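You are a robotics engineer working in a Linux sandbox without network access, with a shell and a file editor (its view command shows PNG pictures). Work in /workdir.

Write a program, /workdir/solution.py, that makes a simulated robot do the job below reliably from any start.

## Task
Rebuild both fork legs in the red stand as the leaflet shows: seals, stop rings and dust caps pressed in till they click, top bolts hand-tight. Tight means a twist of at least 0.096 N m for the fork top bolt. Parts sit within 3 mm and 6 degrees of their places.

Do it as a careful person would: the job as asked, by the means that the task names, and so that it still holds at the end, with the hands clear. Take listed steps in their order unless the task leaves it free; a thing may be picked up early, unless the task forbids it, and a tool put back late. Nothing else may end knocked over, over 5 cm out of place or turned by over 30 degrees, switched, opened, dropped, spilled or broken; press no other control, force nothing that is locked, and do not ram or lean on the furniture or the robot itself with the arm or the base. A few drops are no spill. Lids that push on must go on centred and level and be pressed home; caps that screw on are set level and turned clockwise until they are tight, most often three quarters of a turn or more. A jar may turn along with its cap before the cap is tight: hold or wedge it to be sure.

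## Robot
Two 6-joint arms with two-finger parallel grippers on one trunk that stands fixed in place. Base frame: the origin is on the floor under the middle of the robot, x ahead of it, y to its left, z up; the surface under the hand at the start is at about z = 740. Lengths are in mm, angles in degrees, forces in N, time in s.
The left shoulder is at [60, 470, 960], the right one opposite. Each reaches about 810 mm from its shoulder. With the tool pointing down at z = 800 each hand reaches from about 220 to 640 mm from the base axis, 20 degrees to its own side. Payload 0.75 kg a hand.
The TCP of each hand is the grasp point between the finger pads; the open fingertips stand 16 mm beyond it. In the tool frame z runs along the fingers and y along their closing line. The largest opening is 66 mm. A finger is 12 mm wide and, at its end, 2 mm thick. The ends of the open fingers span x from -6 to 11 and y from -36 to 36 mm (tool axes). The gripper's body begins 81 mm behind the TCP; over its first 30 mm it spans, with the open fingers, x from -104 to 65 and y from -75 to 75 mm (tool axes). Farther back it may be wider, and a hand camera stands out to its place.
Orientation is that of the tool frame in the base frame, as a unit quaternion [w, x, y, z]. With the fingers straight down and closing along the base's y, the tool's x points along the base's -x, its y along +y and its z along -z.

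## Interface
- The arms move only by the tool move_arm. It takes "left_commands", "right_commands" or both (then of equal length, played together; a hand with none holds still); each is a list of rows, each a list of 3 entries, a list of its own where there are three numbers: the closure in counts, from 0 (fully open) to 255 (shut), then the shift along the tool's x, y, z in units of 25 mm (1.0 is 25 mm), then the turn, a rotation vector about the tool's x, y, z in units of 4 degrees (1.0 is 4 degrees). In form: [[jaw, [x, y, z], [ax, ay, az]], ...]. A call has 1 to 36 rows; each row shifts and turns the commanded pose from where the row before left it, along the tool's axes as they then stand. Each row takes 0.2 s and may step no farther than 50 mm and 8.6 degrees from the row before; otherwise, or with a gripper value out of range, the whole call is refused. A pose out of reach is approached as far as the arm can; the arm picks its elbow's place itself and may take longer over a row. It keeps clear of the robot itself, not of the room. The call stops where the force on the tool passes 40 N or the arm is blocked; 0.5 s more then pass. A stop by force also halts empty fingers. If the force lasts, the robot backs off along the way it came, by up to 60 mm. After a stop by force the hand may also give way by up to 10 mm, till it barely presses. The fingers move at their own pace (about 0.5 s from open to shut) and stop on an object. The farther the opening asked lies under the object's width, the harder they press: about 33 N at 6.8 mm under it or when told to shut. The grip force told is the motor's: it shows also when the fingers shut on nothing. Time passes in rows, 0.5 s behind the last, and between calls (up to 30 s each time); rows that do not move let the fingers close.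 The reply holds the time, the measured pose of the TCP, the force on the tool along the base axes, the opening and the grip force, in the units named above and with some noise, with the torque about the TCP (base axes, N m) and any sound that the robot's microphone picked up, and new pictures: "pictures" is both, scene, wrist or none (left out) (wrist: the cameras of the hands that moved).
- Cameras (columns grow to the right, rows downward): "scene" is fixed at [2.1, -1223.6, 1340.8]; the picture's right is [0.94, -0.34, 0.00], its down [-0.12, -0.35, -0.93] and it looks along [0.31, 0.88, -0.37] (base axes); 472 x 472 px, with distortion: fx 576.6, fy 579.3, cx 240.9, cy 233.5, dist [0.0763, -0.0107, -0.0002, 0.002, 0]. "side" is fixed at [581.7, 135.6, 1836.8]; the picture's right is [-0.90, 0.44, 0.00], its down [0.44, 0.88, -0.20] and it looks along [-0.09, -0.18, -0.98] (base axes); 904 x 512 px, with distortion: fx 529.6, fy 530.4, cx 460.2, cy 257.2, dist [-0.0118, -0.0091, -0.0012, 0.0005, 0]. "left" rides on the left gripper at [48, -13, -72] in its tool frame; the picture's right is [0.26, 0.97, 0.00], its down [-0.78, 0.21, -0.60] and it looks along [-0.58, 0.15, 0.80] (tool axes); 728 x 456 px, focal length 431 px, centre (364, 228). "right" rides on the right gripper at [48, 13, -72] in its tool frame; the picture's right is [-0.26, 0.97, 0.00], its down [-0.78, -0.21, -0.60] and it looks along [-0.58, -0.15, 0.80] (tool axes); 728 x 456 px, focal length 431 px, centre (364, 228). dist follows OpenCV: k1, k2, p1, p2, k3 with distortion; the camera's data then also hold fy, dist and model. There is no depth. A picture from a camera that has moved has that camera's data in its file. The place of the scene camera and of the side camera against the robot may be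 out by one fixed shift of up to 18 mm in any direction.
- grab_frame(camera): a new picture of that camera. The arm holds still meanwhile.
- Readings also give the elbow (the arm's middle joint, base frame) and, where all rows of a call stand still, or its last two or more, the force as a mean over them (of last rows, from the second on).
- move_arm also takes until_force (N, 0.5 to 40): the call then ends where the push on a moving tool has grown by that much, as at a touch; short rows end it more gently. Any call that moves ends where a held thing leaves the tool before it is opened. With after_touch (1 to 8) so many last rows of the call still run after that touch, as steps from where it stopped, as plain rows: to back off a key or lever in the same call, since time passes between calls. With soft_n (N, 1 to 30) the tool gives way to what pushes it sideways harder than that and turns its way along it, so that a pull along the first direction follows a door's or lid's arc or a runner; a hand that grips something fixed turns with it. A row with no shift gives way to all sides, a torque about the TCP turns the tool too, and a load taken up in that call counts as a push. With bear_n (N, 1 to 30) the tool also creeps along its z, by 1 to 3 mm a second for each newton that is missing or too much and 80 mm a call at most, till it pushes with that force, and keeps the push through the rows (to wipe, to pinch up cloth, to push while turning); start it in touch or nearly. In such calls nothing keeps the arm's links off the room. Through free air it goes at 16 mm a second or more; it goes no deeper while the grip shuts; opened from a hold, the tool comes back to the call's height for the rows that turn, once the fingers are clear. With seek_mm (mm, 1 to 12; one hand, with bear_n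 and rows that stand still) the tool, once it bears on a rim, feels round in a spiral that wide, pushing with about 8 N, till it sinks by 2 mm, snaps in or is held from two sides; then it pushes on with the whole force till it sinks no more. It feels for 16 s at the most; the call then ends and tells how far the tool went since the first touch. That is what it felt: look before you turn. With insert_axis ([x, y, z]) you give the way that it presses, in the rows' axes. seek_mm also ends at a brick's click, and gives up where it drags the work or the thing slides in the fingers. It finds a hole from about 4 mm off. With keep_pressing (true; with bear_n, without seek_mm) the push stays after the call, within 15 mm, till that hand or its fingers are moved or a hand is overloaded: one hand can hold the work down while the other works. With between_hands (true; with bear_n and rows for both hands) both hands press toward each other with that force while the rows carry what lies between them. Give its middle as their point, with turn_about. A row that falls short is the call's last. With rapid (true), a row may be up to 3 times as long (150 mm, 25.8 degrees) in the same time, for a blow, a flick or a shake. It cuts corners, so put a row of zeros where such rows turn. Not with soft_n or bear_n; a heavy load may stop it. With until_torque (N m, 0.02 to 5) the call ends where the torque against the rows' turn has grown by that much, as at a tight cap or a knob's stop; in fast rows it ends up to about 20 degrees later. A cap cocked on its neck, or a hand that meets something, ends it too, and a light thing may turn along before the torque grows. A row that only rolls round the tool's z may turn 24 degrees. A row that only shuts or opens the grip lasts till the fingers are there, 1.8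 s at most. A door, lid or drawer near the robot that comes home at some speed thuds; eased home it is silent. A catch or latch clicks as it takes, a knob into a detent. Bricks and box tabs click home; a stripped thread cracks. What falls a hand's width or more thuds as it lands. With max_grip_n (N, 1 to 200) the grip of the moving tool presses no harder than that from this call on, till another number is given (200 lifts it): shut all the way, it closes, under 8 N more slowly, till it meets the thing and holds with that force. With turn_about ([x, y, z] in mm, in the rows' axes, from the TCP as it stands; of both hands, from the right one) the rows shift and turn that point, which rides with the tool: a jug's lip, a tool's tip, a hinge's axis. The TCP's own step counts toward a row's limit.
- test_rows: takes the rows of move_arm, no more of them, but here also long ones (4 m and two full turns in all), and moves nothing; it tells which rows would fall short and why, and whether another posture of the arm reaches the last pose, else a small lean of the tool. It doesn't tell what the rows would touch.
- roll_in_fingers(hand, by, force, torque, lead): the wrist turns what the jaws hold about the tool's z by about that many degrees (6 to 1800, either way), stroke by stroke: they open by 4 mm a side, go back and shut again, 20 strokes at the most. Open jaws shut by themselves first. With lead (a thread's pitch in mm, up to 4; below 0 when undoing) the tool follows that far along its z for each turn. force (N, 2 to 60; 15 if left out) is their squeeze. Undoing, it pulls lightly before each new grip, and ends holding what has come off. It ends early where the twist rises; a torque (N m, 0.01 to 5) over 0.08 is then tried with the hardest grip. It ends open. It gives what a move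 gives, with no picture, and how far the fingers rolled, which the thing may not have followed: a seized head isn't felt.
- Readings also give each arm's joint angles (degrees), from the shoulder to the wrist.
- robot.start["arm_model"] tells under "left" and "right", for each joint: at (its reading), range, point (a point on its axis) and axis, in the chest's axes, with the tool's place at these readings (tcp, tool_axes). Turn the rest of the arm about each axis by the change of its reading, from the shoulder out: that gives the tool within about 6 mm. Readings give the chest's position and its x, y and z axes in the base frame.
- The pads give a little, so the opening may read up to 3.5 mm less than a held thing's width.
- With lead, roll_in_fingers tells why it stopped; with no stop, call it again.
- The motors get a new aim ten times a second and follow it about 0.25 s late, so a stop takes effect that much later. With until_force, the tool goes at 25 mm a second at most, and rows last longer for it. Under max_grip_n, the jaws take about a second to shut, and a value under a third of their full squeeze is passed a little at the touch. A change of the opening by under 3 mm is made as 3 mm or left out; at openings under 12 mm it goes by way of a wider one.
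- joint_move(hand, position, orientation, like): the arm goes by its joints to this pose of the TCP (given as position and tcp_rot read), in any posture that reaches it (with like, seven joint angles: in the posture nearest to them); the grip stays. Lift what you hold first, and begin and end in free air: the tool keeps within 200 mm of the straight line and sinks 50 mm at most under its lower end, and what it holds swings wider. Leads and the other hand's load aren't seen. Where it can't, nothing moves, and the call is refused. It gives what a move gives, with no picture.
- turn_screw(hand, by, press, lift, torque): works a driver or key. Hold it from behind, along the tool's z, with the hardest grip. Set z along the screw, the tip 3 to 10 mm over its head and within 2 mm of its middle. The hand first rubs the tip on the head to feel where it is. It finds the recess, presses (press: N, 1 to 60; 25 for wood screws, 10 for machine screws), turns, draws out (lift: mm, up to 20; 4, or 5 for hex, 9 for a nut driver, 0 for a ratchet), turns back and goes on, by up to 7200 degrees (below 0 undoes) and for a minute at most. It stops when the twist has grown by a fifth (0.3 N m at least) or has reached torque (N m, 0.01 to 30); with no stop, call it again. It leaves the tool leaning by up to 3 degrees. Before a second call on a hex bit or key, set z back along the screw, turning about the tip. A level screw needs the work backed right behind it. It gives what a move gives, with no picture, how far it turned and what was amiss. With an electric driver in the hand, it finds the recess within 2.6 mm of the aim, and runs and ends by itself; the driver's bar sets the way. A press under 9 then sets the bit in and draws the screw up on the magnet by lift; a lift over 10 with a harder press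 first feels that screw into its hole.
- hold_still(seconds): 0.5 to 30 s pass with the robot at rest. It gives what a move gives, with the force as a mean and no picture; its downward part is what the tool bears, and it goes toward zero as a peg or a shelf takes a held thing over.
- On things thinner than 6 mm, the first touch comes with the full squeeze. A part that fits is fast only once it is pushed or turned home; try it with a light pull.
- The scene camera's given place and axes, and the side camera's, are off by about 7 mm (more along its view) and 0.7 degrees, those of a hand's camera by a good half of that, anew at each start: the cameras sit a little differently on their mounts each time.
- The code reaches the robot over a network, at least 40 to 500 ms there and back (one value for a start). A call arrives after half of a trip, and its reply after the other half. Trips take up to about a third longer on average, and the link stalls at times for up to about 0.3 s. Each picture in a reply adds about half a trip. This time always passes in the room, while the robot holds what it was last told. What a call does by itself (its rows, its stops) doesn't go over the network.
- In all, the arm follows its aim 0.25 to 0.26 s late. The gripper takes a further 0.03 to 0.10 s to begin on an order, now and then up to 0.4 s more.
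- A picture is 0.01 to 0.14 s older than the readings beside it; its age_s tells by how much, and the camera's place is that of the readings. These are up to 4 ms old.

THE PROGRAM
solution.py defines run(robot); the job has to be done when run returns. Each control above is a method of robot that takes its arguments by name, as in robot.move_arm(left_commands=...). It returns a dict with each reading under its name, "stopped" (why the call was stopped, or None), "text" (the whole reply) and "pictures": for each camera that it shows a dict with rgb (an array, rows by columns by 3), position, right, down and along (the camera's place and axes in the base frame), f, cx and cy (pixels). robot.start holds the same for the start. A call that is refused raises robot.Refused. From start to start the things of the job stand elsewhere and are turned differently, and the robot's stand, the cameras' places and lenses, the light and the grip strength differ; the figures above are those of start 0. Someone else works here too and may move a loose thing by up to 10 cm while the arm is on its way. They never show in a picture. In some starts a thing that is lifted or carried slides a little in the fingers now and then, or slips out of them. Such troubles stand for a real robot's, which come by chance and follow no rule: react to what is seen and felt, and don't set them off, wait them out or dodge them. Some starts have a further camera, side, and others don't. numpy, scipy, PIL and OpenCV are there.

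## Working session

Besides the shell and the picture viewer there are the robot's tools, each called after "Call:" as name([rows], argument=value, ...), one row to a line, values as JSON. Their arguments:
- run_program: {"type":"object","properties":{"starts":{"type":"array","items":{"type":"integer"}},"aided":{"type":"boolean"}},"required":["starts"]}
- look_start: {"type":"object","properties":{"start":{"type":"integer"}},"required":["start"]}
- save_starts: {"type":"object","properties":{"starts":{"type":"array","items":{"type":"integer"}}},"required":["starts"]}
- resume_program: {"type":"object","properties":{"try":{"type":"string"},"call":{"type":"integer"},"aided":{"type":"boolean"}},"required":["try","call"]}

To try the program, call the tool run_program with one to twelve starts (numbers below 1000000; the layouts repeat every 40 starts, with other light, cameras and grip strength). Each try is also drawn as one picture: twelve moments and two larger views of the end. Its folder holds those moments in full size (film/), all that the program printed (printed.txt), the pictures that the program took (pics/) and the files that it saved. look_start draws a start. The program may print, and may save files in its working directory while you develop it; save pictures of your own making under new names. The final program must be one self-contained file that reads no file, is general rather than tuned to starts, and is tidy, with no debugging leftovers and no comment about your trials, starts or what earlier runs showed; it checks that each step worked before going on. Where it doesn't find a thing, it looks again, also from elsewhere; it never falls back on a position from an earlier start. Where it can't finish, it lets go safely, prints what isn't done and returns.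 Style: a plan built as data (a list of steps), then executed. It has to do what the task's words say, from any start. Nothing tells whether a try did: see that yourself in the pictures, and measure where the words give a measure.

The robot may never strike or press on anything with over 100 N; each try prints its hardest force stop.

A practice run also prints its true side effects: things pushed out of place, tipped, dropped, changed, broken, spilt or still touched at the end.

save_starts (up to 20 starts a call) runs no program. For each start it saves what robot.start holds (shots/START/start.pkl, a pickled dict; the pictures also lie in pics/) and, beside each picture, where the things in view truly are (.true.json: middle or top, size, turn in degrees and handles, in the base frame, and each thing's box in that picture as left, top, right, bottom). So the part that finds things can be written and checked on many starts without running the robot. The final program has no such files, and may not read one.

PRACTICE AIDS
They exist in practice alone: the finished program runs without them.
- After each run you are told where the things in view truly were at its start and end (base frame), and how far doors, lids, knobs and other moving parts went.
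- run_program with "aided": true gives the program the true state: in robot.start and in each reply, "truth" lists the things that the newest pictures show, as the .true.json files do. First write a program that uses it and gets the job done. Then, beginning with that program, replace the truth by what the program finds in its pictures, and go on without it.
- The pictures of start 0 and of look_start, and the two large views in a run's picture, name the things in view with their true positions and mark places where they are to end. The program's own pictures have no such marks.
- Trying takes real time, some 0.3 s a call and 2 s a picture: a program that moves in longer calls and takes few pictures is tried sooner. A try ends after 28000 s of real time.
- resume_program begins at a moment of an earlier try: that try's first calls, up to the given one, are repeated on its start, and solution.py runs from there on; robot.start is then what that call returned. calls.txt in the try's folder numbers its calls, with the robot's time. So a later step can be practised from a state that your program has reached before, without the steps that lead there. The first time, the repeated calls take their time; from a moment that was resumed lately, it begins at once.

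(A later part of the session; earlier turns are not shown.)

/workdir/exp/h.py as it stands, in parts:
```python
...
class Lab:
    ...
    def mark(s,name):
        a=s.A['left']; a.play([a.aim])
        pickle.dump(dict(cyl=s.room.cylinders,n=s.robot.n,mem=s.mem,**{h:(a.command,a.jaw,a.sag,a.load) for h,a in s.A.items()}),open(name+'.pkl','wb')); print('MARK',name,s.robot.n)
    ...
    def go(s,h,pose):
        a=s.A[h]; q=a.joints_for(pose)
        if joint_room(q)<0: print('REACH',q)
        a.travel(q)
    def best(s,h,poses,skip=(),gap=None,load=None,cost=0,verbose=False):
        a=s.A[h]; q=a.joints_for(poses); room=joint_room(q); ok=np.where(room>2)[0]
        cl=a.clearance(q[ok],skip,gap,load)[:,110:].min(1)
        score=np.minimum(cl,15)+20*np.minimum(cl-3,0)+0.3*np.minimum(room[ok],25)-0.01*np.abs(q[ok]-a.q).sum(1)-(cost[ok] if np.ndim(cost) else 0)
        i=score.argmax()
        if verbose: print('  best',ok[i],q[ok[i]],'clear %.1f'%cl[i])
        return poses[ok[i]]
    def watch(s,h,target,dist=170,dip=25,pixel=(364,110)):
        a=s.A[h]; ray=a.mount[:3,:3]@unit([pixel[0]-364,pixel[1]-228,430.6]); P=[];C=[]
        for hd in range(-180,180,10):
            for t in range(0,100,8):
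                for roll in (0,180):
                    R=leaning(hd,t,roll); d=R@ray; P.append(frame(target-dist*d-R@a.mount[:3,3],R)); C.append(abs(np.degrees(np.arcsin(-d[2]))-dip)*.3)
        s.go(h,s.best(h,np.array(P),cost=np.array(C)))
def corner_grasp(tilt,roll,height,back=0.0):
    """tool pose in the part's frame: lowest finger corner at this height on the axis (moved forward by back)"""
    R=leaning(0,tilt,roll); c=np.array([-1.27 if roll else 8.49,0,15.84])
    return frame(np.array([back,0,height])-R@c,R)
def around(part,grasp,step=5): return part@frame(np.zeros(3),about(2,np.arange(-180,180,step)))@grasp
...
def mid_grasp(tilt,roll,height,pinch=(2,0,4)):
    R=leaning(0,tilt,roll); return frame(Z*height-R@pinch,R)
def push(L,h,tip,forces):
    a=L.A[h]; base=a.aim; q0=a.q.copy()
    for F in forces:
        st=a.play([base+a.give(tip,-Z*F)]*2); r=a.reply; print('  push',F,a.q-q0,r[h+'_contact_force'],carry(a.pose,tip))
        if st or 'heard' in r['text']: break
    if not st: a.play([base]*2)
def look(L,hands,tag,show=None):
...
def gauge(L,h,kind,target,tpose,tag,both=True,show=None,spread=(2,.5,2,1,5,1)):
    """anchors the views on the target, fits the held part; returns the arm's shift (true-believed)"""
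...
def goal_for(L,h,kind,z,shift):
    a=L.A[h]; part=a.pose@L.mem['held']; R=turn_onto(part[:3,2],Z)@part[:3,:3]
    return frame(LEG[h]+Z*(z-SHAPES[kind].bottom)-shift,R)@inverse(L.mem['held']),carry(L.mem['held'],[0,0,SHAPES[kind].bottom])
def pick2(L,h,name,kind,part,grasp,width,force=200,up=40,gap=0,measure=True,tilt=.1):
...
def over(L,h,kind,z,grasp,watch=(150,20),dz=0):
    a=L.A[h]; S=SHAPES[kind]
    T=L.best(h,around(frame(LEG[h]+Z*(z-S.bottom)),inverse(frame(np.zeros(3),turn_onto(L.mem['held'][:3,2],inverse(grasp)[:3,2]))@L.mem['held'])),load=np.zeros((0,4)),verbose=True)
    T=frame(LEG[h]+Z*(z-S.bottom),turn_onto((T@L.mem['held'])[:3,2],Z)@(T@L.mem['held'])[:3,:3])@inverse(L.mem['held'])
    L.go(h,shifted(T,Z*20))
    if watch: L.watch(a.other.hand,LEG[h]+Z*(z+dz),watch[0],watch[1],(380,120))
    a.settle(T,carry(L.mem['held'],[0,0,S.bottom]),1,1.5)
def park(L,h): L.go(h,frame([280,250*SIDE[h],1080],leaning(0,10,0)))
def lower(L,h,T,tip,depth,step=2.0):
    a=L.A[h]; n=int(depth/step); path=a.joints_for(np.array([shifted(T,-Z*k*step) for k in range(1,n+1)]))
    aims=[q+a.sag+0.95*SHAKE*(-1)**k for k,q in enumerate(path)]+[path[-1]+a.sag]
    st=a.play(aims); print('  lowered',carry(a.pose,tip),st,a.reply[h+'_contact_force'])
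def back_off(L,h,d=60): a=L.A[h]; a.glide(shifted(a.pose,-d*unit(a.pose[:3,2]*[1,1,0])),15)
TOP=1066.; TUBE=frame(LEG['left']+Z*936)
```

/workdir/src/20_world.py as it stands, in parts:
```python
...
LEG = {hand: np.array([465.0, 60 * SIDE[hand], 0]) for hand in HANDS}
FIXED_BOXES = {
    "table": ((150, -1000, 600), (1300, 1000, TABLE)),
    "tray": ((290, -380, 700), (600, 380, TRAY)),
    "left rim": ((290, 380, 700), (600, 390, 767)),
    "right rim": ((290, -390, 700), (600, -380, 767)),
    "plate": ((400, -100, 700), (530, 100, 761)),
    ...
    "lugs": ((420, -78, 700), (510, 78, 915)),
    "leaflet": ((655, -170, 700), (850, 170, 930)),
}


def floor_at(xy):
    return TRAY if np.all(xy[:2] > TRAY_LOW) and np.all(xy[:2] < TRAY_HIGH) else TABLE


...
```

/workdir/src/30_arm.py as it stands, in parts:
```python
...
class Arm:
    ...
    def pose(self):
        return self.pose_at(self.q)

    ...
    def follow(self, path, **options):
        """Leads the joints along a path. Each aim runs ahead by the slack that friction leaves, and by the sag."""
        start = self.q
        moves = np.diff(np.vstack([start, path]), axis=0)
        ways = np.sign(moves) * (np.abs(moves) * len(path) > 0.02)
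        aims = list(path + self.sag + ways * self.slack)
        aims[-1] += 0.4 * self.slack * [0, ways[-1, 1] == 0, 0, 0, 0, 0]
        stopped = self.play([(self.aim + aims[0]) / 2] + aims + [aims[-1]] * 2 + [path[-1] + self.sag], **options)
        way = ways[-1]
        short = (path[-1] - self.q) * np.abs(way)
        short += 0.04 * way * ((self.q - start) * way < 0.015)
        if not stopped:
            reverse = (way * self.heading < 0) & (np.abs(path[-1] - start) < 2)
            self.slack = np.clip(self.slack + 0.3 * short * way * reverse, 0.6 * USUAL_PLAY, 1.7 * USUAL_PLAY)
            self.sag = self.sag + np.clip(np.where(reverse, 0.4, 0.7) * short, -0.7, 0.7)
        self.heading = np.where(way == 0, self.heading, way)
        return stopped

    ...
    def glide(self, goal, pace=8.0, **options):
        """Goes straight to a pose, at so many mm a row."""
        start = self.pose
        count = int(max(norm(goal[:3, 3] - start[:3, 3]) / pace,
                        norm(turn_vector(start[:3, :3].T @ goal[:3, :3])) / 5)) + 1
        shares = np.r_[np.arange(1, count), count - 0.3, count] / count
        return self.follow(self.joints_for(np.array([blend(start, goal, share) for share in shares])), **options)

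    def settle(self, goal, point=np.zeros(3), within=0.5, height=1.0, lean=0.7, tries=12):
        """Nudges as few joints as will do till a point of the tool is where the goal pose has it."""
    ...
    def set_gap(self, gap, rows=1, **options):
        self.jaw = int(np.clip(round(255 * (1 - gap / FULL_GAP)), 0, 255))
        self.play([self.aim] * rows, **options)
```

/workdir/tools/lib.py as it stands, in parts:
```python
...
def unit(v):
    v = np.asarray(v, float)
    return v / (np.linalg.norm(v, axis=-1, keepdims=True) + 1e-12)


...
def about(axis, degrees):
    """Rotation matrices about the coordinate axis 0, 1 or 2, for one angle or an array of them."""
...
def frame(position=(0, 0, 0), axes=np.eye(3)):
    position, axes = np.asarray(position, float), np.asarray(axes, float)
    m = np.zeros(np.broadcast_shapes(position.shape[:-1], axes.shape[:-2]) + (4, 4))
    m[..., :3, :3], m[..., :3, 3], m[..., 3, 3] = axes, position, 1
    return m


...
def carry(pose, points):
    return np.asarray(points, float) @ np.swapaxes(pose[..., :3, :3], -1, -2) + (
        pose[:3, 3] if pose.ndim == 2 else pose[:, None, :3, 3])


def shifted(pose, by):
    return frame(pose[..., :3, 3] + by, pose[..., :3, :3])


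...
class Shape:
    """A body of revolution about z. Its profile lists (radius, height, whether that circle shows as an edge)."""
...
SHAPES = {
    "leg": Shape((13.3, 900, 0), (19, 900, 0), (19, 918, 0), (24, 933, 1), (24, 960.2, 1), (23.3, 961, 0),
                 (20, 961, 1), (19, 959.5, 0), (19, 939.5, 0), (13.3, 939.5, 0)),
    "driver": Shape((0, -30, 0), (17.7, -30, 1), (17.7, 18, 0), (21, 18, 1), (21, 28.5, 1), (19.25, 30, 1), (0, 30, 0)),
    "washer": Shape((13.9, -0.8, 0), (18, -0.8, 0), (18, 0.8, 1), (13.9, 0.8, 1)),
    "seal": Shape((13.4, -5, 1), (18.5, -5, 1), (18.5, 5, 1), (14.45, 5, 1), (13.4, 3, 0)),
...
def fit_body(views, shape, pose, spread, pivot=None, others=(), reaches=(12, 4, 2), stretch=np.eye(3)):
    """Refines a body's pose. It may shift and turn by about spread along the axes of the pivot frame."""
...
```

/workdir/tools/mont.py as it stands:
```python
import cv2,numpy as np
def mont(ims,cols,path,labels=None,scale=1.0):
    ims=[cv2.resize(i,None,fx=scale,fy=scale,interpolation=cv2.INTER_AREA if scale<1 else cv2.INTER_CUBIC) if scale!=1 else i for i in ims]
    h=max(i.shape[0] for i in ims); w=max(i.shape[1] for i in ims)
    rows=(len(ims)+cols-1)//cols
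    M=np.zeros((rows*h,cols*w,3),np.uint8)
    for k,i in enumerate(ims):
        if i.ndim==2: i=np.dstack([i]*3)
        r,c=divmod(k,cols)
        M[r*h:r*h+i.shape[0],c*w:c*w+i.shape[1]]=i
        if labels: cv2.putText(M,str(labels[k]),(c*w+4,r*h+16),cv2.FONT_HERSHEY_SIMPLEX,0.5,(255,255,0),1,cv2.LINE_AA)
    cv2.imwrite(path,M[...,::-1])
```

```bash
cd /workdir; cat exp/h.py; cat tools/build.py tools/show.py tools/dev.py
```

```text
# ---- dev harness (known calibration of start 0)
import pickle,time,os
np.set_printoptions(precision=2,suppress=True,linewidth=170)
CAL={'left':([0.69,0.56,0.31],[0.4,0.14,-0.17,-0.84,-0.68,-1.7,-3.6,0.05,-0.02,2.58,1.67,-2.23,0.52,0.34,0.4]),
     'right':([-0.15,-0.62,-0.25],[0.29,-0.18,0.44,-0.92,-2.21,1.6,-4.73,0.8,1.57,-3.31,-1.75,1.86,-0.16,-0.18,0.35])}
def M0(h):
    s=SIDE[h]; return frame([48.3,-12.7*s,-72.6],Rotation.from_matrix([[.256*s,-.7757,-.5768],[.9667,.2054*s,.1529*s],[0,-.5967,.8024]]).as_matrix())
class Spy:
    def __init__(s,robot): s.robot=robot; s.start=robot.start; s.n=0; s.log=open('log.txt','w'); s.Refused=robot.Refused
    def __getattr__(s,name):
        def call(**kw):
            r=getattr(s.robot,name)(**kw); s.n+=1
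            extra=[l for l in r['text'].split('\n') if not l.startswith(('left_','right_','time_s','chest','left joints','right joints','truth'))]
            if name!='grab_frame':
                print(s.n,name,{k:(len(v) if 'commands' in k else v) for k,v in kw.items()},r.get('time_s'),[(r[h+'_position'],r[h+'_contact_force'],r[h+'_torque'],r[h+'_finger_gap'],r[h+'_grasp_force']) for h in HANDS if h+'_commands' in kw or kw.get('hand')==h],r['stopped'],extra,file=s.log,flush=True)
                if extra: print('   >',s.n,' | '.join(extra)[:260])
            return r
        return call
class Lab:
    def __init__(s,robot,resume=None):
        s.robot=Spy(robot); s.room=Room(); s.A={h:Arm(s.robot,h,s.room) for h in HANDS}; s.shots=[]; s.mem={}
        for h,o in zip(HANDS,HANDS[::-1]):
            a=s.A[h]; a.other=s.A[o]; x=np.array(CAL[h][1]); a.offsets=x[:6]; a.base=SHOULDER[h]+x[6:9]
            a.mount=frame(M0(h)[:3,3]+x[9:12],M0(h)[:3,:3]@turn(x[12:15]))
        for h in HANDS:
            g=SIDE[h]
            for n,c,ax,r,l in (('washer',(327,135*g,757),Z,18,15),('ring',(327,270*g,757),Z,18.5,16),('damper',(394,180*g,761),Y,11,100),('spring',(504,200*g,764),Y,10,120),('tube',(564,225*g,768),Y,13,260)): s.room.put(h+' '+n,c,ax,r,l)
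        s.room.put('driver',(335,0,779),Z,21,60)
        if resume:
            st=pickle.load(open(resume,'rb')); s.room.cylinders.update(st['cyl']); s.robot.n=st['n']; s.mem=st['mem']
            for h in HANDS: s.A[h].command,s.A[h].jaw,s.A[h].sag,s.A[h].load=st[h]
    def mark(s,name):
        a=s.A['left']; a.play([a.aim])
        pickle.dump(dict(cyl=s.room.cylinders,n=s.robot.n,mem=s.mem,**{h:(a.command,a.jaw,a.sag,a.load) for h,a in s.A.items()}),open(name+'.pkl','wb')); print('MARK',name,s.robot.n)
    def pic(s,h,tag,show=None):
        g=s.robot.grab_frame(camera=h); p=g['pictures'][h]; d=dict(hand=h,tag=tag,rgb=p['rgb'],truth=g.get('truth'))
        if h in HANDS:
            a=s.A[h]; c=frame(p['position'],np.c_[p['right'],p['down'],p['along']]); c[:3,:3]=Rotation.from_matrix(c[:3,:3]).as_matrix()
            q=backward(shifted(c@inverse(M0(h)),-np.array(CAL[h][0])-SHOULDER[h]))
            d.update(q=q,tool=a.pose_at(q),cam=a.pose_at(q)@a.mount,gap=a.gap,mount=a.mount)
        s.shots.append(d); pickle.dump(s.shots,open('shots.pkl','wb'))
        if show and g.get('truth'):
            T=g['truth']['things'] if isinstance(g['truth'],dict) else g['truth']
            print(' ',len(s.shots)-1,tag,[(t['name'].split()[-1],t['centre'],t['tilt'],t['yaw']) for t in T if any(w in t['name'].split() for w in show.split()) and t['centre'][1]>0])
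        return d
    def go(s,h,pose):
        a=s.A[h]; q=a.joints_for(pose)
        if joint_room(q)<0: print('REACH',q)
        a.travel(q)
    def best(s,h,poses,skip=(),gap=None,load=None,cost=0,verbose=False):
        a=s.A[h]; q=a.joints_for(poses); room=joint_room(q); ok=np.where(room>2)[0]
        cl=a.clearance(q[ok],skip,gap,load)[:,110:].min(1)
        score=np.minimum(cl,15)+20*np.minimum(cl-3,0)+0.3*np.minimum(room[ok],25)-0.01*np.abs(q[ok]-a.q).sum(1)-(cost[ok] if np.ndim(cost) else 0)
        i=score.argmax()
        if verbose: print('  best',ok[i],q[ok[i]],'clear %.1f'%cl[i])
        return poses[ok[i]]
    def watch(s,h,target,dist=170,dip=25,pixel=(364,110)):
        a=s.A[h]; ray=a.mount[:3,:3]@unit([pixel[0]-364,pixel[1]-228,430.6]); P=[];C=[]
        for hd in range(-180,180,10):
            for t in range(0,100,8):
                for roll in (0,180):
                    R=leaning(hd,t,roll); d=R@ray; P.append(frame(target-dist*d-R@a.mount[:3,3],R)); C.append(abs(np.degrees(np.arcsin(-d[2]))-dip)*.3)
        s.go(h,s.best(h,np.array(P),cost=np.array(C)))
def corner_grasp(tilt,roll,height,back=0.0):
    """tool pose in the part's frame: lowest finger corner at this height on the axis (moved forward by back)"""
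    R=leaning(0,tilt,roll); c=np.array([-1.27 if roll else 8.49,0,15.84])
    return frame(np.array([back,0,height])-R@c,R)
def around(part,grasp,step=5): return part@frame(np.zeros(3),about(2,np.arange(-180,180,step)))@grasp
def rod_balls(pose,r,length):
    n=max(2,int(length/8)); return np.c_[carry(pose,np.vstack([circle(r,z,8) for z in np.linspace(-length/2,length/2,n)])),np.zeros(8*n)]
def pick(L,h,name,part,grasp,width,r,length,force=200,up=40,pose=None):
    a=L.A[h]; L.room.cylinders.pop(name,None)
    T=L.best(h,around(part,grasp),gap=min(66,width+16),verbose=True) if pose is None else pose
    L.room.put(name,part[:3,3],part[:3,2],r,length); a.jaw=int(255*(1-min(66,width+16)/66))
    L.go(h,shifted(T,Z*45)); pt=carry(inverse(grasp),np.zeros(3)); a.settle(shifted(T,Z*30),pt,1.5,2); L.pic(h,name+' hover')
    a.glide(shifted(T,Z*1)); m0=carry(a.pose,pt)-part[:3,3]; ok=a.settle(T,pt,.8,.7); print(name,'glide miss',m0,'settled',ok,carry(a.pose,pt)-part[:3,3])
    L.pic(h,name+' around'); L.room.cylinders.pop(name)
    a.set_gap(0,3,max_grip_n=force); print('  gap',a.gap,a.reply[h+'_grasp_force'])
    L.mem['held']=inverse(a.pose)@part; L.pic(h,name+' shut')
    a.load=rod_balls(L.mem['held'],r,length); a.glide(shifted(a.pose,Z*up),15); L.pic(h,name+' lifted')
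def place_pose(L,h,z,grasp,skip=(),**k):
    pt=L.mem['held'][:3,3]; T=L.best(h,around(frame(LEG[h]+Z*z),grasp),skip=skip,verbose=True,**k); return shifted(T,LEG[h]+Z*z-carry(T,pt)),pt
def drop(L,h,name,part,grasp,width,r,length,z,show,force):
    a=L.A[h]; pick(L,h,name,part,grasp,width,r,length,force)
    T,pt=place_pose(L,h,z,grasp,load=np.zeros((0,4)))
    L.go(h,shifted(T,Z*30)); a.settle(shifted(T,Z*12),pt,1,1.5); L.pic(h,name+' over',show)
    L.mark(name.split()[-1]+'_over')
    a.glide(T,4); ok=a.settle(T,pt,.5,.8); print('  miss',ok,carry(a.pose,pt)-carry(T,pt))
    L.pic(h,name+' at',show); L.pic('right',name+' at')
    a.set_gap(width+12,2); a.load=np.zeros((0,4)); L.pic(h,name+' free',show)
    a.glide(shifted(a.pose,Z*30),15)
def down(a): return (-Z@a.command[:3,:3]).tolist()
def mid_grasp(tilt,roll,height,pinch=(2,0,4)):
    R=leaning(0,tilt,roll); return frame(Z*height-R@pinch,R)
def push(L,h,tip,forces):
    a=L.A[h]; base=a.aim; q0=a.q.copy()
    for F in forces:
        st=a.play([base+a.give(tip,-Z*F)]*2); r=a.reply; print('  push',F,a.q-q0,r[h+'_contact_force'],carry(a.pose,tip))
        if st or 'heard' in r['text']: break
    if not st: a.play([base]*2)
def look(L,hands,tag,show=None):
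    a=L.A[hands[0]]; r=L.robot.move_arm(**{h+'_commands':[[L.A[h].jaw,[0,0,0],[0,0,0]]] for h in hands},pictures='wrist')
    for b in L.A.values(): b.take_in(r)
    V=[]
    for h in hands:
        b=L.A[h]; v=View(b,r['pictures'][h]); V.append(v)
        v.d=dict(hand=h,tag=tag,rgb=v.rgb,q=v.q,tool=b.pose,cam=v.camera,gap=b.gap,mount=b.mount,tool2=b.other.pose,gap2=b.other.gap,truth=r.get('truth'),bodies=[]); L.shots.append(v.d)
    if show: tell(L,r,tag,show)
    save(L); return V
def save(L): pickle.dump(L.shots,open('shots.pkl','wb'))
def things(r): return r['truth']['things'] if isinstance(r['truth'],dict) else r['truth']
def tell(L,r,tag,show): print(' ',len(L.shots)-1,tag,[(t['name'].split()[-1],t['centre'],t['tilt'],t['yaw']) for t in things(r) if any(w in t['name'].split() for w in show.split()) and t['centre'][1]>0 and t['centre'][2]>790])
def gauge(L,h,kind,target,tpose,tag,both=True,show=None,spread=(2,.5,2,1,5,1)):
    """anchors the views on the target, fits the held part; returns the arm's shift (true-believed)"""
    a=L.A[h]; V=look(L,[h,a.other.hand] if both else [h],tag,show); shape=SHAPES[kind]; part=a.pose@L.mem['held']; shifts=[]
    for v in V:
        Q,sh,n=fit_body([v],SHAPES[target],tpose,[1.5,1.5,.7,.01,.01,.01],others=[(shape,part)],reaches=(12,4,2))
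        d=Q[:3,3]-tpose[:3,3]; print('   anchor',d,round(sh,2),n); v.camera=shifted(v.camera,-d); shifts.append(-d); v.d['cam']=v.camera
    tool=V[0].tool; part=tool@L.mem['held']
    st=np.eye(3)
    if kind in('cap','seal'):
        u=L.mem['held'][1,:3]*[1,1,0]; w=np.cross(Z,u); k=1-a.gap/(2*shape.radius); st=st-.5*k*np.outer(u,u)+.1*k*np.outer(w,w)
    Q,sh,n=fit_body(V,shape,part,spread,stretch=st,pivot=tool@frame([2,0,8]),others=[(SHAPES[target],tpose)],reaches=(25,8,4,2))
    L.mem['held']=inverse(tool)@Q; tip=carry(Q,[0,0,shape.bottom])
    print('   part moved',carry(Q,[0,0,shape.bottom])-carry(part,[0,0,shape.bottom]),'share',round(sh,2),n,'tip',tip,'axis',Q[:3,2]*57.3)
    for v in V: v.d['bodies']=[(kind,Q),(target,tpose)]
    save(L); return shifts[0]
def upright(L,h,shift,tip_z):
    a=L.A[h]; part=a.pose@L.mem['held']; return part
def goal_for(L,h,kind,z,shift):
    a=L.A[h]; part=a.pose@L.mem['held']; R=turn_onto(part[:3,2],Z)@part[:3,:3]
    return frame(LEG[h]+Z*(z-SHAPES[kind].bottom)-shift,R)@inverse(L.mem['held']),carry(L.mem['held'],[0,0,SHAPES[kind].bottom])
def pick2(L,h,name,kind,part,grasp,width,force=200,up=40,gap=0,measure=True,tilt=.1):
    a=L.A[h]; L.room.cylinders.pop(name,None); S=SHAPES[kind]
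    T=L.best(h,around(part,grasp),gap=min(66,width+16),verbose=True); g=inverse(part)@T
    L.room.put(name,part[:3,3],part[:3,2],S.radius,S.length); a.jaw=int(255*(1-min(66,width+16)/66))
    L.go(h,shifted(T,Z*45)); pt=carry(inverse(grasp),np.zeros(3)); a.settle(shifted(T,Z*30),pt,1.5,2); v,=look(L,[h],name+' hover')
    if measure:
        Q,sh,n=fit_body([v],S,part,[3,3,tilt/3,tilt,tilt,.1],reaches=(25,8,4,2)); print('   found',Q[:3,3]-part[:3,3],round(sh,2),n); part=Q; T=part@g; v.d['bodies']=[(kind,Q)]
    a.glide(shifted(T,Z*1)); ok=a.settle(T,pt,.7,.7); print(name,'settled',ok,carry(a.pose,pt)-part[:3,3])
    L.room.cylinders.pop(name); before=inverse(a.pose)@part
    a.set_gap(gap,3,max_grip_n=force); print('  gap',a.gap,a.reply[h+'_grasp_force'])
    held=inverse(a.pose)@part; held[1,3]=0; L.mem['held']=held
    a.load=rod_balls(held,S.radius,S.length); a.glide(shifted(a.pose,Z*up),15); look(L,[h],name+' lifted')
    return T
def over(L,h,kind,z,grasp,watch=(150,20),dz=0):
    a=L.A[h]; S=SHAPES[kind]
    T=L.best(h,around(frame(LEG[h]+Z*(z-S.bottom)),inverse(frame(np.zeros(3),turn_onto(L.mem['held'][:3,2],inverse(grasp)[:3,2]))@L.mem['held'])),load=np.zeros((0,4)),verbose=True)
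    T=frame(LEG[h]+Z*(z-S.bottom),turn_onto((T@L.mem['held'])[:3,2],Z)@(T@L.mem['held'])[:3,:3])@inverse(L.mem['held'])
    L.go(h,shifted(T,Z*20))
    if watch: L.watch(a.other.hand,LEG[h]+Z*(z+dz),watch[0],watch[1],(380,120))
    a.settle(T,carry(L.mem['held'],[0,0,S.bottom]),1,1.5)
def park(L,h): L.go(h,frame([280,250*SIDE[h],1080],leaning(0,10,0)))
def lower(L,h,T,tip,depth,step=2.0):
    a=L.A[h]; n=int(depth/step); path=a.joints_for(np.array([shifted(T,-Z*k*step) for k in range(1,n+1)]))
    aims=[q+a.sag+0.95*SHAKE*(-1)**k for k,q in enumerate(path)]+[path[-1]+a.sag]
    st=a.play(aims); print('  lowered',carry(a.pose,tip),st,a.reply[h+'_contact_force'])
def back_off(L,h,d=60): a=L.A[h]; a.glide(shifted(a.pose,-d*unit(a.pose[:3,2]*[1,1,0])),15)
TOP=1066.; TUBE=frame(LEG['left']+Z*936)
import glob,sys
def source(upto='99'): return '\n\n'.join(open(f).read() for f in sorted(glob.glob('/workdir/src/*.py')) if f.split('/')[-1][:2]<=upto)
if __name__=='__main__':
    if len(sys.argv)>1:   # experiment: library + given files
        open('/workdir/solution.py','w').write(source('79')+'\n\n'+'\n\n'.join(open(f).read() for f in sys.argv[1:]))
    else: open('/workdir/solution.py','w').write(source())
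    open('/workdir/tools/lib.py','w').write(source())
import sys
exec(open('/workdir/tools/dev.py').read())
# show.py run idx(list/range) cols scale [crop x0,y0,x1,y1 | o (overlay, scale = size)]
V=shots(sys.argv[1]); S=[v.s for v in V]
I=list(range(len(S))) if sys.argv[2]=='all' else [j for p in sys.argv[2].split(',') for j in (range(int(p.split('-')[0]),min(len(S),int(p.split('-')[1])+1)) if '-' in p else [int(p)])]
lab=[f"{i} {S[i]['tag']}" for i in I]
if len(sys.argv)>5 and sys.argv[5]=='o':
    mont([draw(V[i],[(SHAPES[k],P) for k,P in S[i].get('bodies',[])],size=int(sys.argv[4])) if S[i].get('bodies') else cv2.resize(S[i]['rgb'],None,fx=int(sys.argv[4])/728,fy=int(sys.argv[4])/728,interpolation=cv2.INTER_AREA) for i in I],int(sys.argv[3]),'/workdir/view/a.png',lab)
else:
    c=list(map(int,sys.argv[5].split(','))) if len(sys.argv)>5 else (0,0,10000,10000)
    mont([np.ascontiguousarray(S[i]['rgb'][c[1]:c[3],c[0]:c[2]]) for i in I],int(sys.argv[3]),'/workdir/view/a.png',lab,float(sys.argv[4]))
import sys,pickle,time
import os; os.path.exists("/workdir/view/a.png") and os.remove("/workdir/view/a.png")
sys.path.insert(0,'/workdir/tools')
import build
exec(build.source(),globals())
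from mont import mont
from scipy.optimize import least_squares
np.set_printoptions(precision=2,suppress=True,linewidth=170)
class FakeArm:
    def __init__(s,mount): s.mount=mount; s.other=s
    def pose_at(s,q): return q
def fake(rgb,cam,mount,gap,other=None,ogap=66):
    v=View.__new__(View); v.arm=FakeArm(mount); v.gap=gap; v.other_q=frame([0,0,3000]) if other is None else other; v.other_gap=ogap; v.rgb=rgb; v.focal=430.6
    v.middle=np.array([363.5,227.5]); v.image=cv2.GaussianBlur(np.sqrt(rgb.astype(np.float32)),(0,0),0.7); v.camera=cam; return v
def shots(run):
    S=pickle.load(open(f'/workdir/runs/{run}/shots.pkl','rb')); V=[]
    for s in S:
        v=fake(s['rgb'],s['cam'],s['mount'],s['gap'],s.get('tool2'),s.get('gap2',66)); v.s=s; V.append(v)
    return V
def draw(v,bodies,scale=3,pad=25,extra=None,gamma=.75,size=None,others=()):
    P=[]
    for shape,pose in bodies:
        p,t=shape.edges(carry(inverse(pose),v.camera[:3,3])); p=carry(pose,p); P.append(p[v.shows(p,others)])
    if extra is not None: P.append(extra)
    uv=v.project(np.vstack(P))
    if not len(uv): return np.zeros((10,10,3),np.uint8)
    lo=np.maximum(uv.min(0)-pad,0).astype(int); hi=np.minimum(uv.max(0)+pad,[728,456]).astype(int)
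    if size: scale=size/max(hi-lo)
    im=cv2.resize((255*(v.rgb[lo[1]:hi[1],lo[0]:hi[0]]/255.)**gamma).astype(np.uint8),None,fx=scale,fy=scale,interpolation=cv2.INTER_CUBIC)
    for u in (uv-lo+.5)*scale-.5: cv2.circle(im,tuple(np.rint(u*8).astype(int).tolist()),8,(255,0,255),-1,cv2.LINE_AA,3)
    return im
def radial(v,pose,z,r0,r1,others=()):
    rs=np.arange(r0,r1,.05); P=np.array([carry(pose,circle(r,z,180)) for r in rs]); ok=v.shows(P[-1],others)&v.shows(P[0],others)
    C=sample(v.image,v.project(P.reshape(-1,3)).reshape(len(rs),180,2))[:,ok]; g=np.median(norm(C[6:]-C[:-6]),1)
    return [(round(float(rs[i+3]),2),round(float(g[i]),2)) for i in range(2,len(g)-2) if g[i]==g[max(0,i-6):i+7].max() and g[i]>.15]
```

```bash
cd /workdir; cat exp/e8.py exp/e9.py exp/e10.py exp/e12.py; ls runs; ls runs/021_start0; tail -5 runs/021_start0/log.txt
```

```text
def lower(L,h,T,tip,depth,step=2.0):
    a=L.A[h]; n=int(depth/step); path=a.joints_for(np.array([shifted(T,-Z*k*step) for k in range(1,n+1)]))
    aims=[q+a.sag+0.95*SHAKE*(-1)**k for k,q in enumerate(path)]+[path[-1]+a.sag]
    st=a.play(aims); print('  lowered',carry(a.pose,tip),st,a.reply[h+'_contact_force'])
def run(robot):
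    L=Lab(robot,'/workdir/runs/016_start0/tube_over.pkl'); a=L.A['left']; h='left'
    for k in range(2):
        s=gauge(L,h,'tube','leg',frame(LEG[h]),'tube over',show='tube'); T,tip=goal_for(L,h,'tube',RIM+2,s); a.settle(T,tip,.4,1)
    lower(L,h,T,tip,40); s=gauge(L,h,'tube','leg',frame(LEG[h]),'tube in',show='tube')
    a.set_gap(45,2); a.load=np.zeros((0,4)); look(L,[h,'right'],'free','tube'); L.robot.hold_still(seconds=2); look(L,[h,'right'],'free','tube')
    a.glide(shifted(a.pose,-60*unit(a.pose[:3,2]*[1,1,0])),15); V=look(L,[h,'right'],'away','tube ring seal')
    L.mark('tube')
def run(robot):
    L=Lab(robot,'/workdir/runs/017_start0/tube.pkl'); a=L.A['left']; h='left'
    L.room.put('tube',LEG[h]+Z*1010,Z,13,112); park(L,'right')
    g=corner_grasp(55,180,-3,3)
    pick2(L,h,'left cap','cap',frame([281,209,754],about(1,-22)),g,45,gap=41.5,tilt=4)
    over(L,h,'cap',TOP+6,g,(140,15),0)
    for k in range(2):
        s=gauge(L,h,'cap','tube',TUBE,'cap over',show='cap'); T,tip=goal_for(L,h,'cap',TOP+2,s); a.settle(T,tip,.4,1)
    L.mem['T']=T; L.mark('cap_over')
    lower(L,h,T,tip,16); s=gauge(L,h,'cap','tube',TUBE,'cap on',show='cap tube')
    a.set_gap(58,2); a.load=np.zeros((0,4)); look(L,[h,'right'],'free','cap tube')
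    back_off(L,h); L.watch('right',LEG[h]+Z*RIM,140,15,(380,120)); look(L,[h,'right'],'away','cap tube')
    L.mark('cap_on')
def run(robot):
    L=Lab(robot); h='left'; a=L.A[h]; park(L,'right'); log=[]
    def step(aim,n):
        a.play([aim]*n,pictures='wrist'); r=a.reply; p=r['pictures'][h]
        q=backward(shifted(told_camera(p)@inverse(M0(h)),-np.array(CAL[h][0])-SHOULDER[h]))
        log.append((r['time_s'],n,aim.copy(),q,a.q.copy(),r[h+'_position'],p['position'],r[h+'_joint angles'],r[h+'_tcp_rot']))
    for T in (L.best(h,around(frame(LEG[h]+Z*1075),corner_grasp(55,180,-3,3))),L.best(h,around(frame([330,250,790]),corner_grasp(40,180,-3,3)))):
        L.go(h,T); c=a.joints_for(T)
        for n in (1,2,5,10,20,36,36,36,36): step(c,n)
        for k in (.5,-.5):
            for n in (1,1,3,5,10,20,36,36,36): step(c+k*SHAKE,n)
    pickle.dump(log,open('creep.pkl','wb'))
def run(robot):
    L=Lab(robot); h='left'; a=L.A[h]; park(L,'right'); pt=np.array([0,0,12.]); rng=np.random.default_rng(0)
    follow=a.follow; out=[]; G=[None]
    def spy(*x,**k):
        r=follow(*x,**k); out.append('%.1f,%.1f,%.1f'%tuple(carry(a.pose,pt)-carry(G[0],pt))); return r
    a.follow=spy
    for base,t in ((frame(LEG[h]+Z*1085),60),(frame([600,0,1075]),80),(frame([330,250,790]),40)):
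        T=L.best(h,around(base,corner_grasp(t,180,-3,3)),verbose=True); G[0]=T; L.go(h,T)
        for k in range(4):
            if k: G[0]=shifted(T,rng.normal(0,1.5,3)-Z*20*(k==3))
            if k==3: a.glide(G[0])
            ok=a.settle(G[0],pt,.3,.7); print(ok,' | '.join(out)); out.clear()
        print(a.sag,a.slack)
003_start0
004_start0
004_start42
005_start0
005_start42
006_start0
007_start0
007_start2
007_start3
008_start0
008_start2
008_start3
009_start0
010_start0
011_start0
012_start0
013_start0
014_start0
015_start0
016_start0
017_start0
018_start0
019_start0
020_start0
021_start0
022_start0
023_start0
024_start0
025_start0
026_start0
027_start0
calls.txt
cap_at.pkl
cap_on.pkl
film
film.png
log.txt
pics
printed.txt
shots.pkl
solution.py
333 move_arm {'left_commands': 1, 'right_commands': 1, 'pictures': 'wrist'} 952.9 [([461.9, 69.8, 1081.1], [5.0, -2.6, 1.2], [0.12, 0.23, -0.25], 58.2, 0.0), ([426.9, 24.9, 1085.3], [-0.9, -0.2, -0.2], [-0.01, 0.02, 0.01], 66.0, 0.1)] None []
334 move_arm {'left_commands': 6} 955.5 [([451.0, 128.9, 1080.5], [13.9, -7.8, 3.1], [0.12, -0.03, 0.01], 58.2, 0.0)] None []
335 move_arm {'right_commands': 4} 957.6 [([428.4, 26.9, 994.6], [0.7, 2.9, 5.4], [-0.43, 0.08, -0.24], 66.0, 0.0)] None []
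336 move_arm {'left_commands': 1, 'right_commands': 1, 'pictures': 'wrist'} 958.7 [([450.8, 129.2, 1080.5], [10.0, -6.9, 2.3], [0.11, 0.02, -0.01], 58.2, 0.0), ([428.6, 26.7, 994.1], [-1.1, 2.3, 5.2], [-0.36, 0.06, -0.23], 66.0, 0.0)] None []
337 move_arm {'left_commands': 1} 960.4 [([450.7, 129.4, 1080.5], [10.1, -4.6, 1.1], [0.09, -0.02, 0.0], 58.2, 0.2)] None []
```

View /workdir/start0/pics/000_side.png

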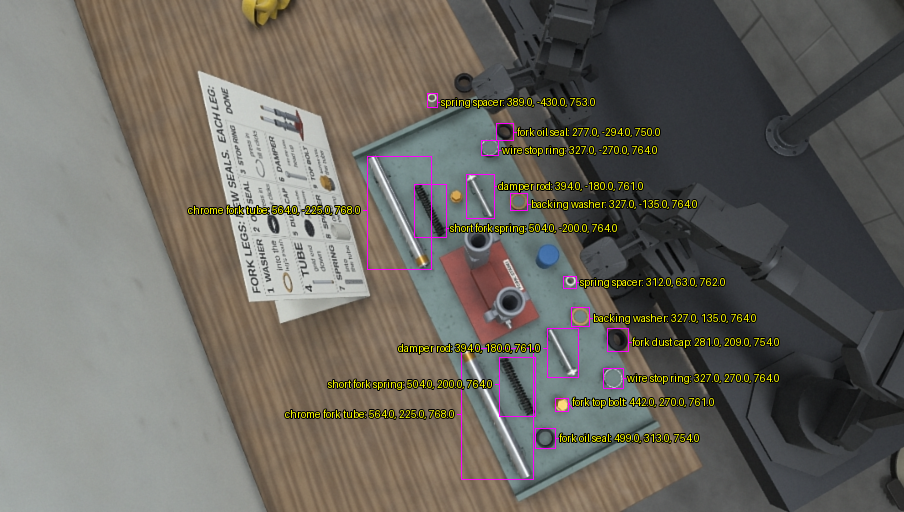

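View /workdir/start0/pics/000_scene.png

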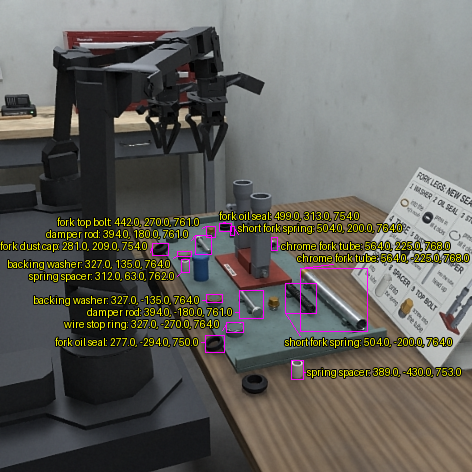

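```bash
cd /workdir; python3 - <<'E'
import re
s=open('exp/h.py').read()
i=s.index('def lower('); j=s.index('def back_off')
s=s[:i]+'''def lower(L,h,T,tip,depth,step=2.0):
    a=L.A[h]; st=a.glide(shifted(T,-Z*depth),step); print('  lowered',carry(a.pose,tip),st,a.reply[h+'_contact_force'])
'''+s[j:]
s=s.replace("s.A[h].command,s.A[h].jaw,s.A[h].sag,s.A[h].load=st[h]","s.A[h].command,s.A[h].jaw,_,s.A[h].load=st[h]")
s=s.replace("""    for v in V:
        Q,sh,n=fit_body([v],SHAPES[target],tpose,[1.5,1.5,.7,.01,.01,.01],others=[(shape,part)],reaches=(12,4,2))""","""    for v in V:
        Q,sh,n=fit_body([v],SHAPES[target],tpose,[1.5,1.5,.7,.01,.01,.01],others=[(shape,part)],reaches=(12,4,2))""")
s+='''
SHAPES['top']=Shape((11.05,100,0),(13,100,0),(13,129.3,1),(12.2,130,0),(11.05,130,1))
'''
open('exp/h.py','w').write(s)
s=open('src/20_world.py').read()
s=s.replace('''    "leaflet": ((655, -170, 700), (850, 170, 930)),
}
''','''    "leaflet": ((655, -170, 700), (850, 170, 930)),
}
CRADLES = ((382, 406, 139, 758), (382, 406, 194, 758), (490, 518, 154, 760), (490, 518, 234, 760), (547, 581, 129, 763),
           (547, 581, 309, 763))
FIXED_BOXES.update({("cradle", near, y * s): ((near, min(y * s, (y + 12) * s), 700), (far, max(y * s, (y + 12) * s), top))
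                    for near, far, y, top in CRADLES for s in (1, -1)})
''')
open('src/20_world.py','w').write(s)
s=open('src/30_arm.py').read()
s=s.replace("self.slack + 0.3 * short * way * reverse","self.slack + 0.2 * short * way * reverse").replace("np.where(reverse, 0.4, 0.7) * short","np.where(reverse, 0.3, 0.5) * short")
open('src/30_arm.py','w').write(s)
E
cat > exp/e13.py <<'E'
def run(robot):
    L=Lab(robot,'/workdir/runs/021_start0/cap_on.pkl'); a=L.A['left']; h='left'
    c=np.array([-1.27,0,15.84]); g=corner_grasp(55,180,0,0)
    T=L.best(h,around(frame(LEG[h]+Z*990),g),skip=('tube',),gap=30,verbose=True)
    a.jaw=int(255*(1-45/66)); L.go(h,shifted(T,-45*unit(T[:3,2]*[1,1,0]))); a.glide(T); a.settle(T,c,1,1.5)
    a.set_gap(29,2); look(L,[h,'right'],'astride','cap tube')
    a.glide(shifted(T,-Z*16),4); print(carry(a.pose,c)); look(L,[h,'right'],'touch','cap tube')
    push(L,h,c,[4,8,12,16,20,24,28,32]); look(L,[h,'right'],'pressed','cap tube')
    a.glide(T,4); a.set_gap(45,1); back_off(L,h); look(L,[h,'right'],'away','cap tube')
    L.mark('cap_done')
    part=frame([394,180,761],about(0,-90)); g=mid_grasp(60,180,44,(2,0,8))
    pick2(L,h,'left damper','damper',part,g,20.6,up=110,tilt=.5)
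    L.watch('right',carry(a.pose@L.mem['held'],[0,0,0]),230,25,(380,160)); look(L,[h,'right'],'lifted','damper')
    L.mark('damper_up')
E
python3 tools/build.py exp/h.py exp/e13.py
```

```text
(no output)
```

Call:
resume_program(try="021_start0", call=337, aided=true)

```text
start 0: the program ran to its end; ended at 1045 s after 40 calls; force stops 0; side effects: fork damper is still touched; picture: runs/028_start0/film.png
truly, at the start (base frame, mm): backing washer middle [327.0, 135.0, 764.0], turned -90.0 degrees; chrome fork tube middle [564.0, 225.0, 768.0], turned 0.0 degrees; damper rod middle [394.0, 180.0, 761.0], turned 0.0 degrees; short fork spring middle [504.0, 200.0, 764.0], turned 0.0 degrees; spring spacer middle [312.0, 63.0, 762.0], turned -65.0 degrees; backing washer middle [327.0, -135.0, 764.0], turned -90.0 degrees; chrome fork tube middle [564.0, -225.0, 768.0], turned -180.0 degrees; damper rod middle [394.0, -180.0, 761.0], turned 180.0 degrees; short fork spring middle [504.0, -200.0, 764.0], turned 180.0 degrees; spring spacer middle [389.0, -430.0, 753.0], turned 122.0 degrees; fork oil seal middle [499.0, 313.0, 754.0], turned -107.0 degrees; wire stop ring middle [327.0, 270.0, 764.0], turned -90.0 degrees; fork dust cap middle [281.0, 209.0, 754.0], turned 61.0 degrees; fork top bolt middle [442.0, 270.0, 761.0], turned -159.0 degrees; fork oil seal middle [277.0, -294.0, 750.0], turned -59.0 degrees; wire stop ring middle [327.0, -270.0, 764.0], turned -90.0 degrees
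truly, at the end (base frame, mm): chrome fork tube middle [465.0, 61.0, 936.0], turned 123.0 degrees; damper rod middle [395.0, 195.0, 842.0], turned 8.0 degrees; short fork spring middle [504.0, 200.0, 764.0], turned 0.0 degrees; spring spacer middle [312.0, 63.0, 762.0], turned -65.0 degrees; backing washer middle [327.0, -135.0, 764.0], turned -90.0 degrees; chrome fork tube middle [564.0, -225.0, 768.0], turned 180.0 degrees; damper rod middle [394.0, -180.0, 761.0], turned 180.0 degrees; short fork spring middle [504.0, -200.0, 764.0], turned 180.0 degrees; spring spacer middle [389.0, -430.0, 753.0], turned 122.0 degrees; fork oil seal middle [465.0, 60.0, 947.0], turned -112.0 degrees; wire stop ring middle [465.0, 60.0, 953.0], turned -61.0 degrees; fork dust cap middle [465.0, 60.0, 964.0], turned 117.0 degrees; fork top bolt middle [442.0, 270.0, 761.0], turned -160.0 degrees; fork oil seal middle [277.0, -294.0, 750.0], turned -59.0 degrees; wire stop ring middle [327.0, -270.0, 764.0], turned -90.0 degrees; fork dust cap middle [305.0, -439.0, 749.0], turned -173.0 degrees
  best 19 [-31.25  23.25  85.62 -58.86  50.95 -92.29] clear 25.4
  1 astride [('tube', [465.0, 60.0, 936.0], 0, 123.0), ('cap', [465.0, 60.0, 965.0], 0, 117.0)]
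[464.25  60.82 974.26]
  3 touch [('tube', [465.0, 60.0, 936.0], 0, 123.0), ('cap', [465.0, 60.0, 965.0], 0, 117.0)]
  push 4 [-0.   -0.03  0.03  0.33 -0.18  0.18] [6.9, -2.1, 4.5] [464.83  61.45 973.91]
  push 8 [-0.02 -0.05  0.05  0.55 -0.16  0.09] [5.4, -3.8, 8.5] [464.53  61.75 973.47]
   > 347 heard: snap
  push 12 [-0.13 -0.04  0.04  1.09 -0.11  0.57] [7.4, -6.7, 12.3] [463.51  61.79 972.2 ]
  5 pressed [('tube', [465.0, 60.0, 936.0], 0, 123.0), ('cap', [465.0, 60.0, 964.0], 0, 117.0)]
  7 away [('tube', [465.0, 60.0, 936.0], 0, 123.0), ('cap', [465.0, 60.0, 964.0], 0, 117.0)]
MARK cap_done 354
  best 58 [-20.21  37.64 102.25 -42.35  57.19  96.26] clear 34.2
   found [ 0.25  1.07 -0.04] 0.61 189
left damper settled False [ 1.67 -2.4   3.97]
  gap 20.6 32.5
  11 lifted [('rod', [395.0, 195.0, 842.0], 91, 8.0)]
MARK damper_up 377
```

```bash
cd /workdir; sed -n 18,42p runs/028_start0/log.txt | cut -c1-170; OMP_NUM_THREADS=1 timeout 60 python3 tools/show.py 028_start0 2,4,8,9,10,11 3 0.6
```

```text
355 move_arm {'left_commands': 28} 999.6 [([396.8, 224.2, 814.7], [0.9, 0.0, -1.3], [0.11, 0.0, -0.05], 37.2, 0.0)] None []
356 move_arm {'left_commands': 5} 1001.7 [([395.6, 225.9, 800.3], [-2.0, 0.0, -1.9], [0.04, -0.33, 0.25], 37.2, 0.0)] None []
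357 move_arm {'left_commands': 5} 1003.6 [([395.2, 225.4, 799.9], [-1.8, 1.4, -1.6], [-0.12, 0.22, -0.07], 37.2, 0.1)] None []
358 move_arm {'left_commands': 1, 'pictures': 'wrist'} 1004.8 [([395.4, 225.4, 799.9], [-0.7, 1.8, -1.2], [-0.11, 0.25, -0.13], 37.2, 0.3)] None []
359 move_arm {'left_commands': 9} 1008.0 [([396.4, 224.6, 773.1], [3.8, -0.3, 3.7], [0.0, 0.31, -0.2], 36.8, 0.1)] None []
360 move_arm {'left_commands': 5} 1010.0 [([396.7, 224.5, 772.9], [-1.6, 0.5, 6.7], [-0.05, -0.06, 0.09], 36.1, 0.0)] None []
361 move_arm {'left_commands': 5} 1011.9 [([396.8, 224.6, 772.8], [-0.3, -2.5, 7.7], [0.11, -0.37, 0.03], 36.1, 0.0)] None []
362 move_arm {'left_commands': 5} 1013.9 [([396.7, 224.6, 772.8], [-3.2, -0.5, 9.3], [0.02, -0.36, 0.26], 36.1, 0.1)] None []
363 move_arm {'left_commands': 5} 1015.9 [([396.8, 224.7, 772.8], [-1.4, -1.1, 11.8], [-0.17, 0.02, -0.08], 36.1, 0.0)] None []
364 move_arm {'left_commands': 5} 1017.9 [([396.8, 224.7, 772.8], [-5.7, -2.8, 12.3], [-0.15, -0.21, 0.18], 36.1, 0.0)] None []
365 move_arm {'left_commands': 5} 1019.9 [([396.9, 224.7, 772.8], [-5.7, -2.7, 15.2], [-0.09, -0.44, 0.31], 36.0, 0.2)] None []
366 move_arm {'left_commands': 5} 1022.0 [([397.0, 224.6, 772.6], [3.8, -3.8, 16.2], [-0.03, -0.01, -0.13], 35.9, 0.0)] None []
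367 move_arm {'left_commands': 5} 1023.9 [([397.0, 224.7, 772.5], [0.4, -5.0, 19.7], [-0.14, -0.01, -0.24], 35.9, 0.1)] None []
368 move_arm {'left_commands': 5} 1026.0 [([397.0, 224.7, 772.5], [-4.8, -4.7, 19.1], [-0.07, -0.53, 0.07], 35.7, 0.0)] None []
369 move_arm {'left_commands': 5} 1027.9 [([397.2, 224.7, 772.4], [3.5, -7.1, 22.3], [-0.02, -0.33, 0.0], 35.4, 0.1)] None []
370 move_arm {'left_commands': 5} 1029.9 [([397.2, 224.8, 772.4], [-6.3, -5.2, 24.3], [-0.25, -0.47, 0.11], 35.5, 0.1)] None []
371 move_arm {'left_commands': 5} 1031.8 [([397.2, 224.8, 772.4], [-1.8, -7.8, 25.7], [-0.13, -0.52, -0.02], 35.5, 0.0)] None []
372 move_arm {'left_commands': 3, 'max_grip_n': 200} 1033.6 [([398.7, 228.1, 770.2], [-0.8, -5.8, 24.5], [-0.19, -0.19, -0.18], 20.6, 32.5)] None []
373 move_arm {'left_commands': 13} 1037.2 [([395.4, 244.1, 849.9], [-4.8, 0.5, -5.5], [-0.07, -0.34, 0.2], 19.3, 32.8)] None []
374 move_arm {'left_commands': 1, 'pictures': 'wrist'} 1038.4 [([395.7, 244.1, 850.1], [-2.9, 1.5, -4.2], [0.02, -0.09, 0.08], 19.3, 32.7)] None []
375 move_arm {'right_commands': 11} 1041.9 [([295.4, 112.6, 898.1], [-1.5, -10.4, -0.5], [0.1, 0.09, 0.01], 66.0, 0.0)] None []
376 move_arm {'left_commands': 1, 'right_commands': 1, 'pictures': 'wrist'} 1043.1 [([396.1, 244.0, 850.6], [-1.0, -0.1, -3.6], [-0.02, -0.1, 0.07], 19.3, 33.4), ([295.5,
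377 move_arm {'left_commands': 1} 1044.7 [([396.3, 243.9, 850.8], [0.4, -0.5, -3.1], [-0.01, -0.08, 0.06], 19.3, 33.0)] None []
```

View /workdir/view/a.png

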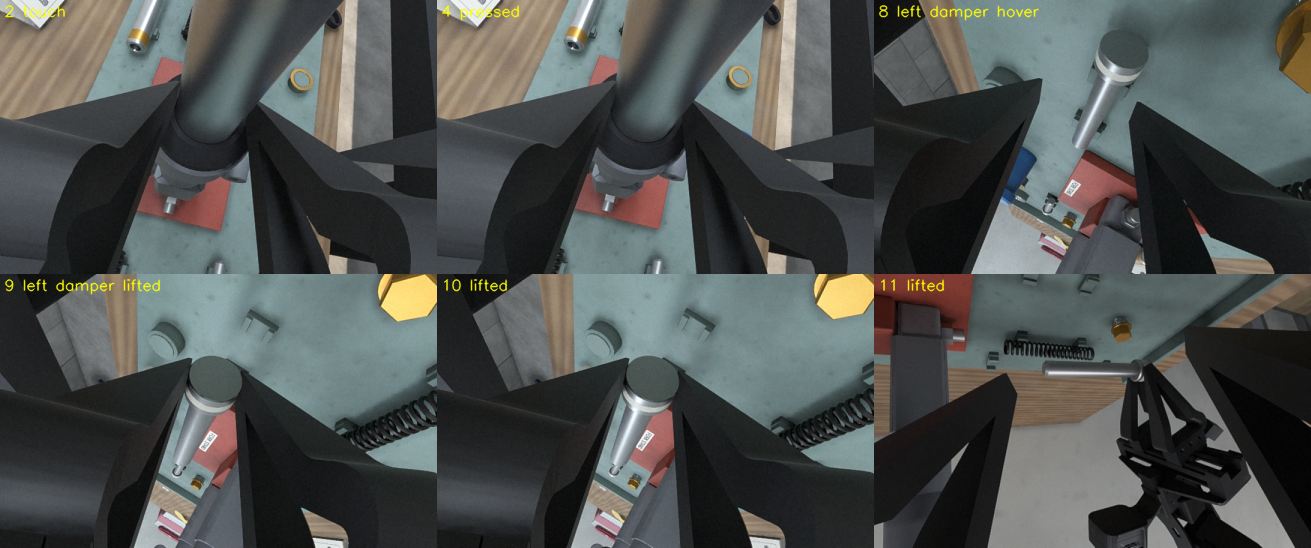

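```bash
cd /workdir; cat > exp/e14.py <<'E'
def run(robot):
    L=Lab(robot,'/workdir/runs/028_start0/damper_up.pkl'); a=L.A['left']; h='left'
    park(L,'right'); g=mid_grasp(60,180,44,(2,0,8))
    over(L,h,'damper',TOP+6,g,(140,15),0)
    for k in range(2):
        s=gauge(L,h,'damper','top',TUBE,'damper over',show='damper'); T,tip=goal_for(L,h,'damper',TOP+2,s); a.settle(T,tip,.8,1.5)
    lower(L,h,T,tip,84,8); head=carry(L.mem['held'],[0,0,38])
    s=gauge(L,h,'damper','top',TUBE,'damper in',show='damper'); T,tip=goal_for(L,h,'damper',TOP+3-88,s); L.mem['T']=T; L.mem['head']=head
    L.mark('damper_in')
    a.settle(shifted(T,X*2),head,.5,1); print(carry(a.pose,head)+s); look(L,[h,'right'],'off 2','damper')
    a.set_gap(34,2); look(L,[h,'right'],'free','damper'); L.robot.hold_still(seconds=2); look(L,[h,'right'],'free','damper')
    a.load=np.zeros((0,4)); L.mark('damper_free')
E
python3 tools/build.py exp/h.py exp/e14.py
```

```text
(no output)
```

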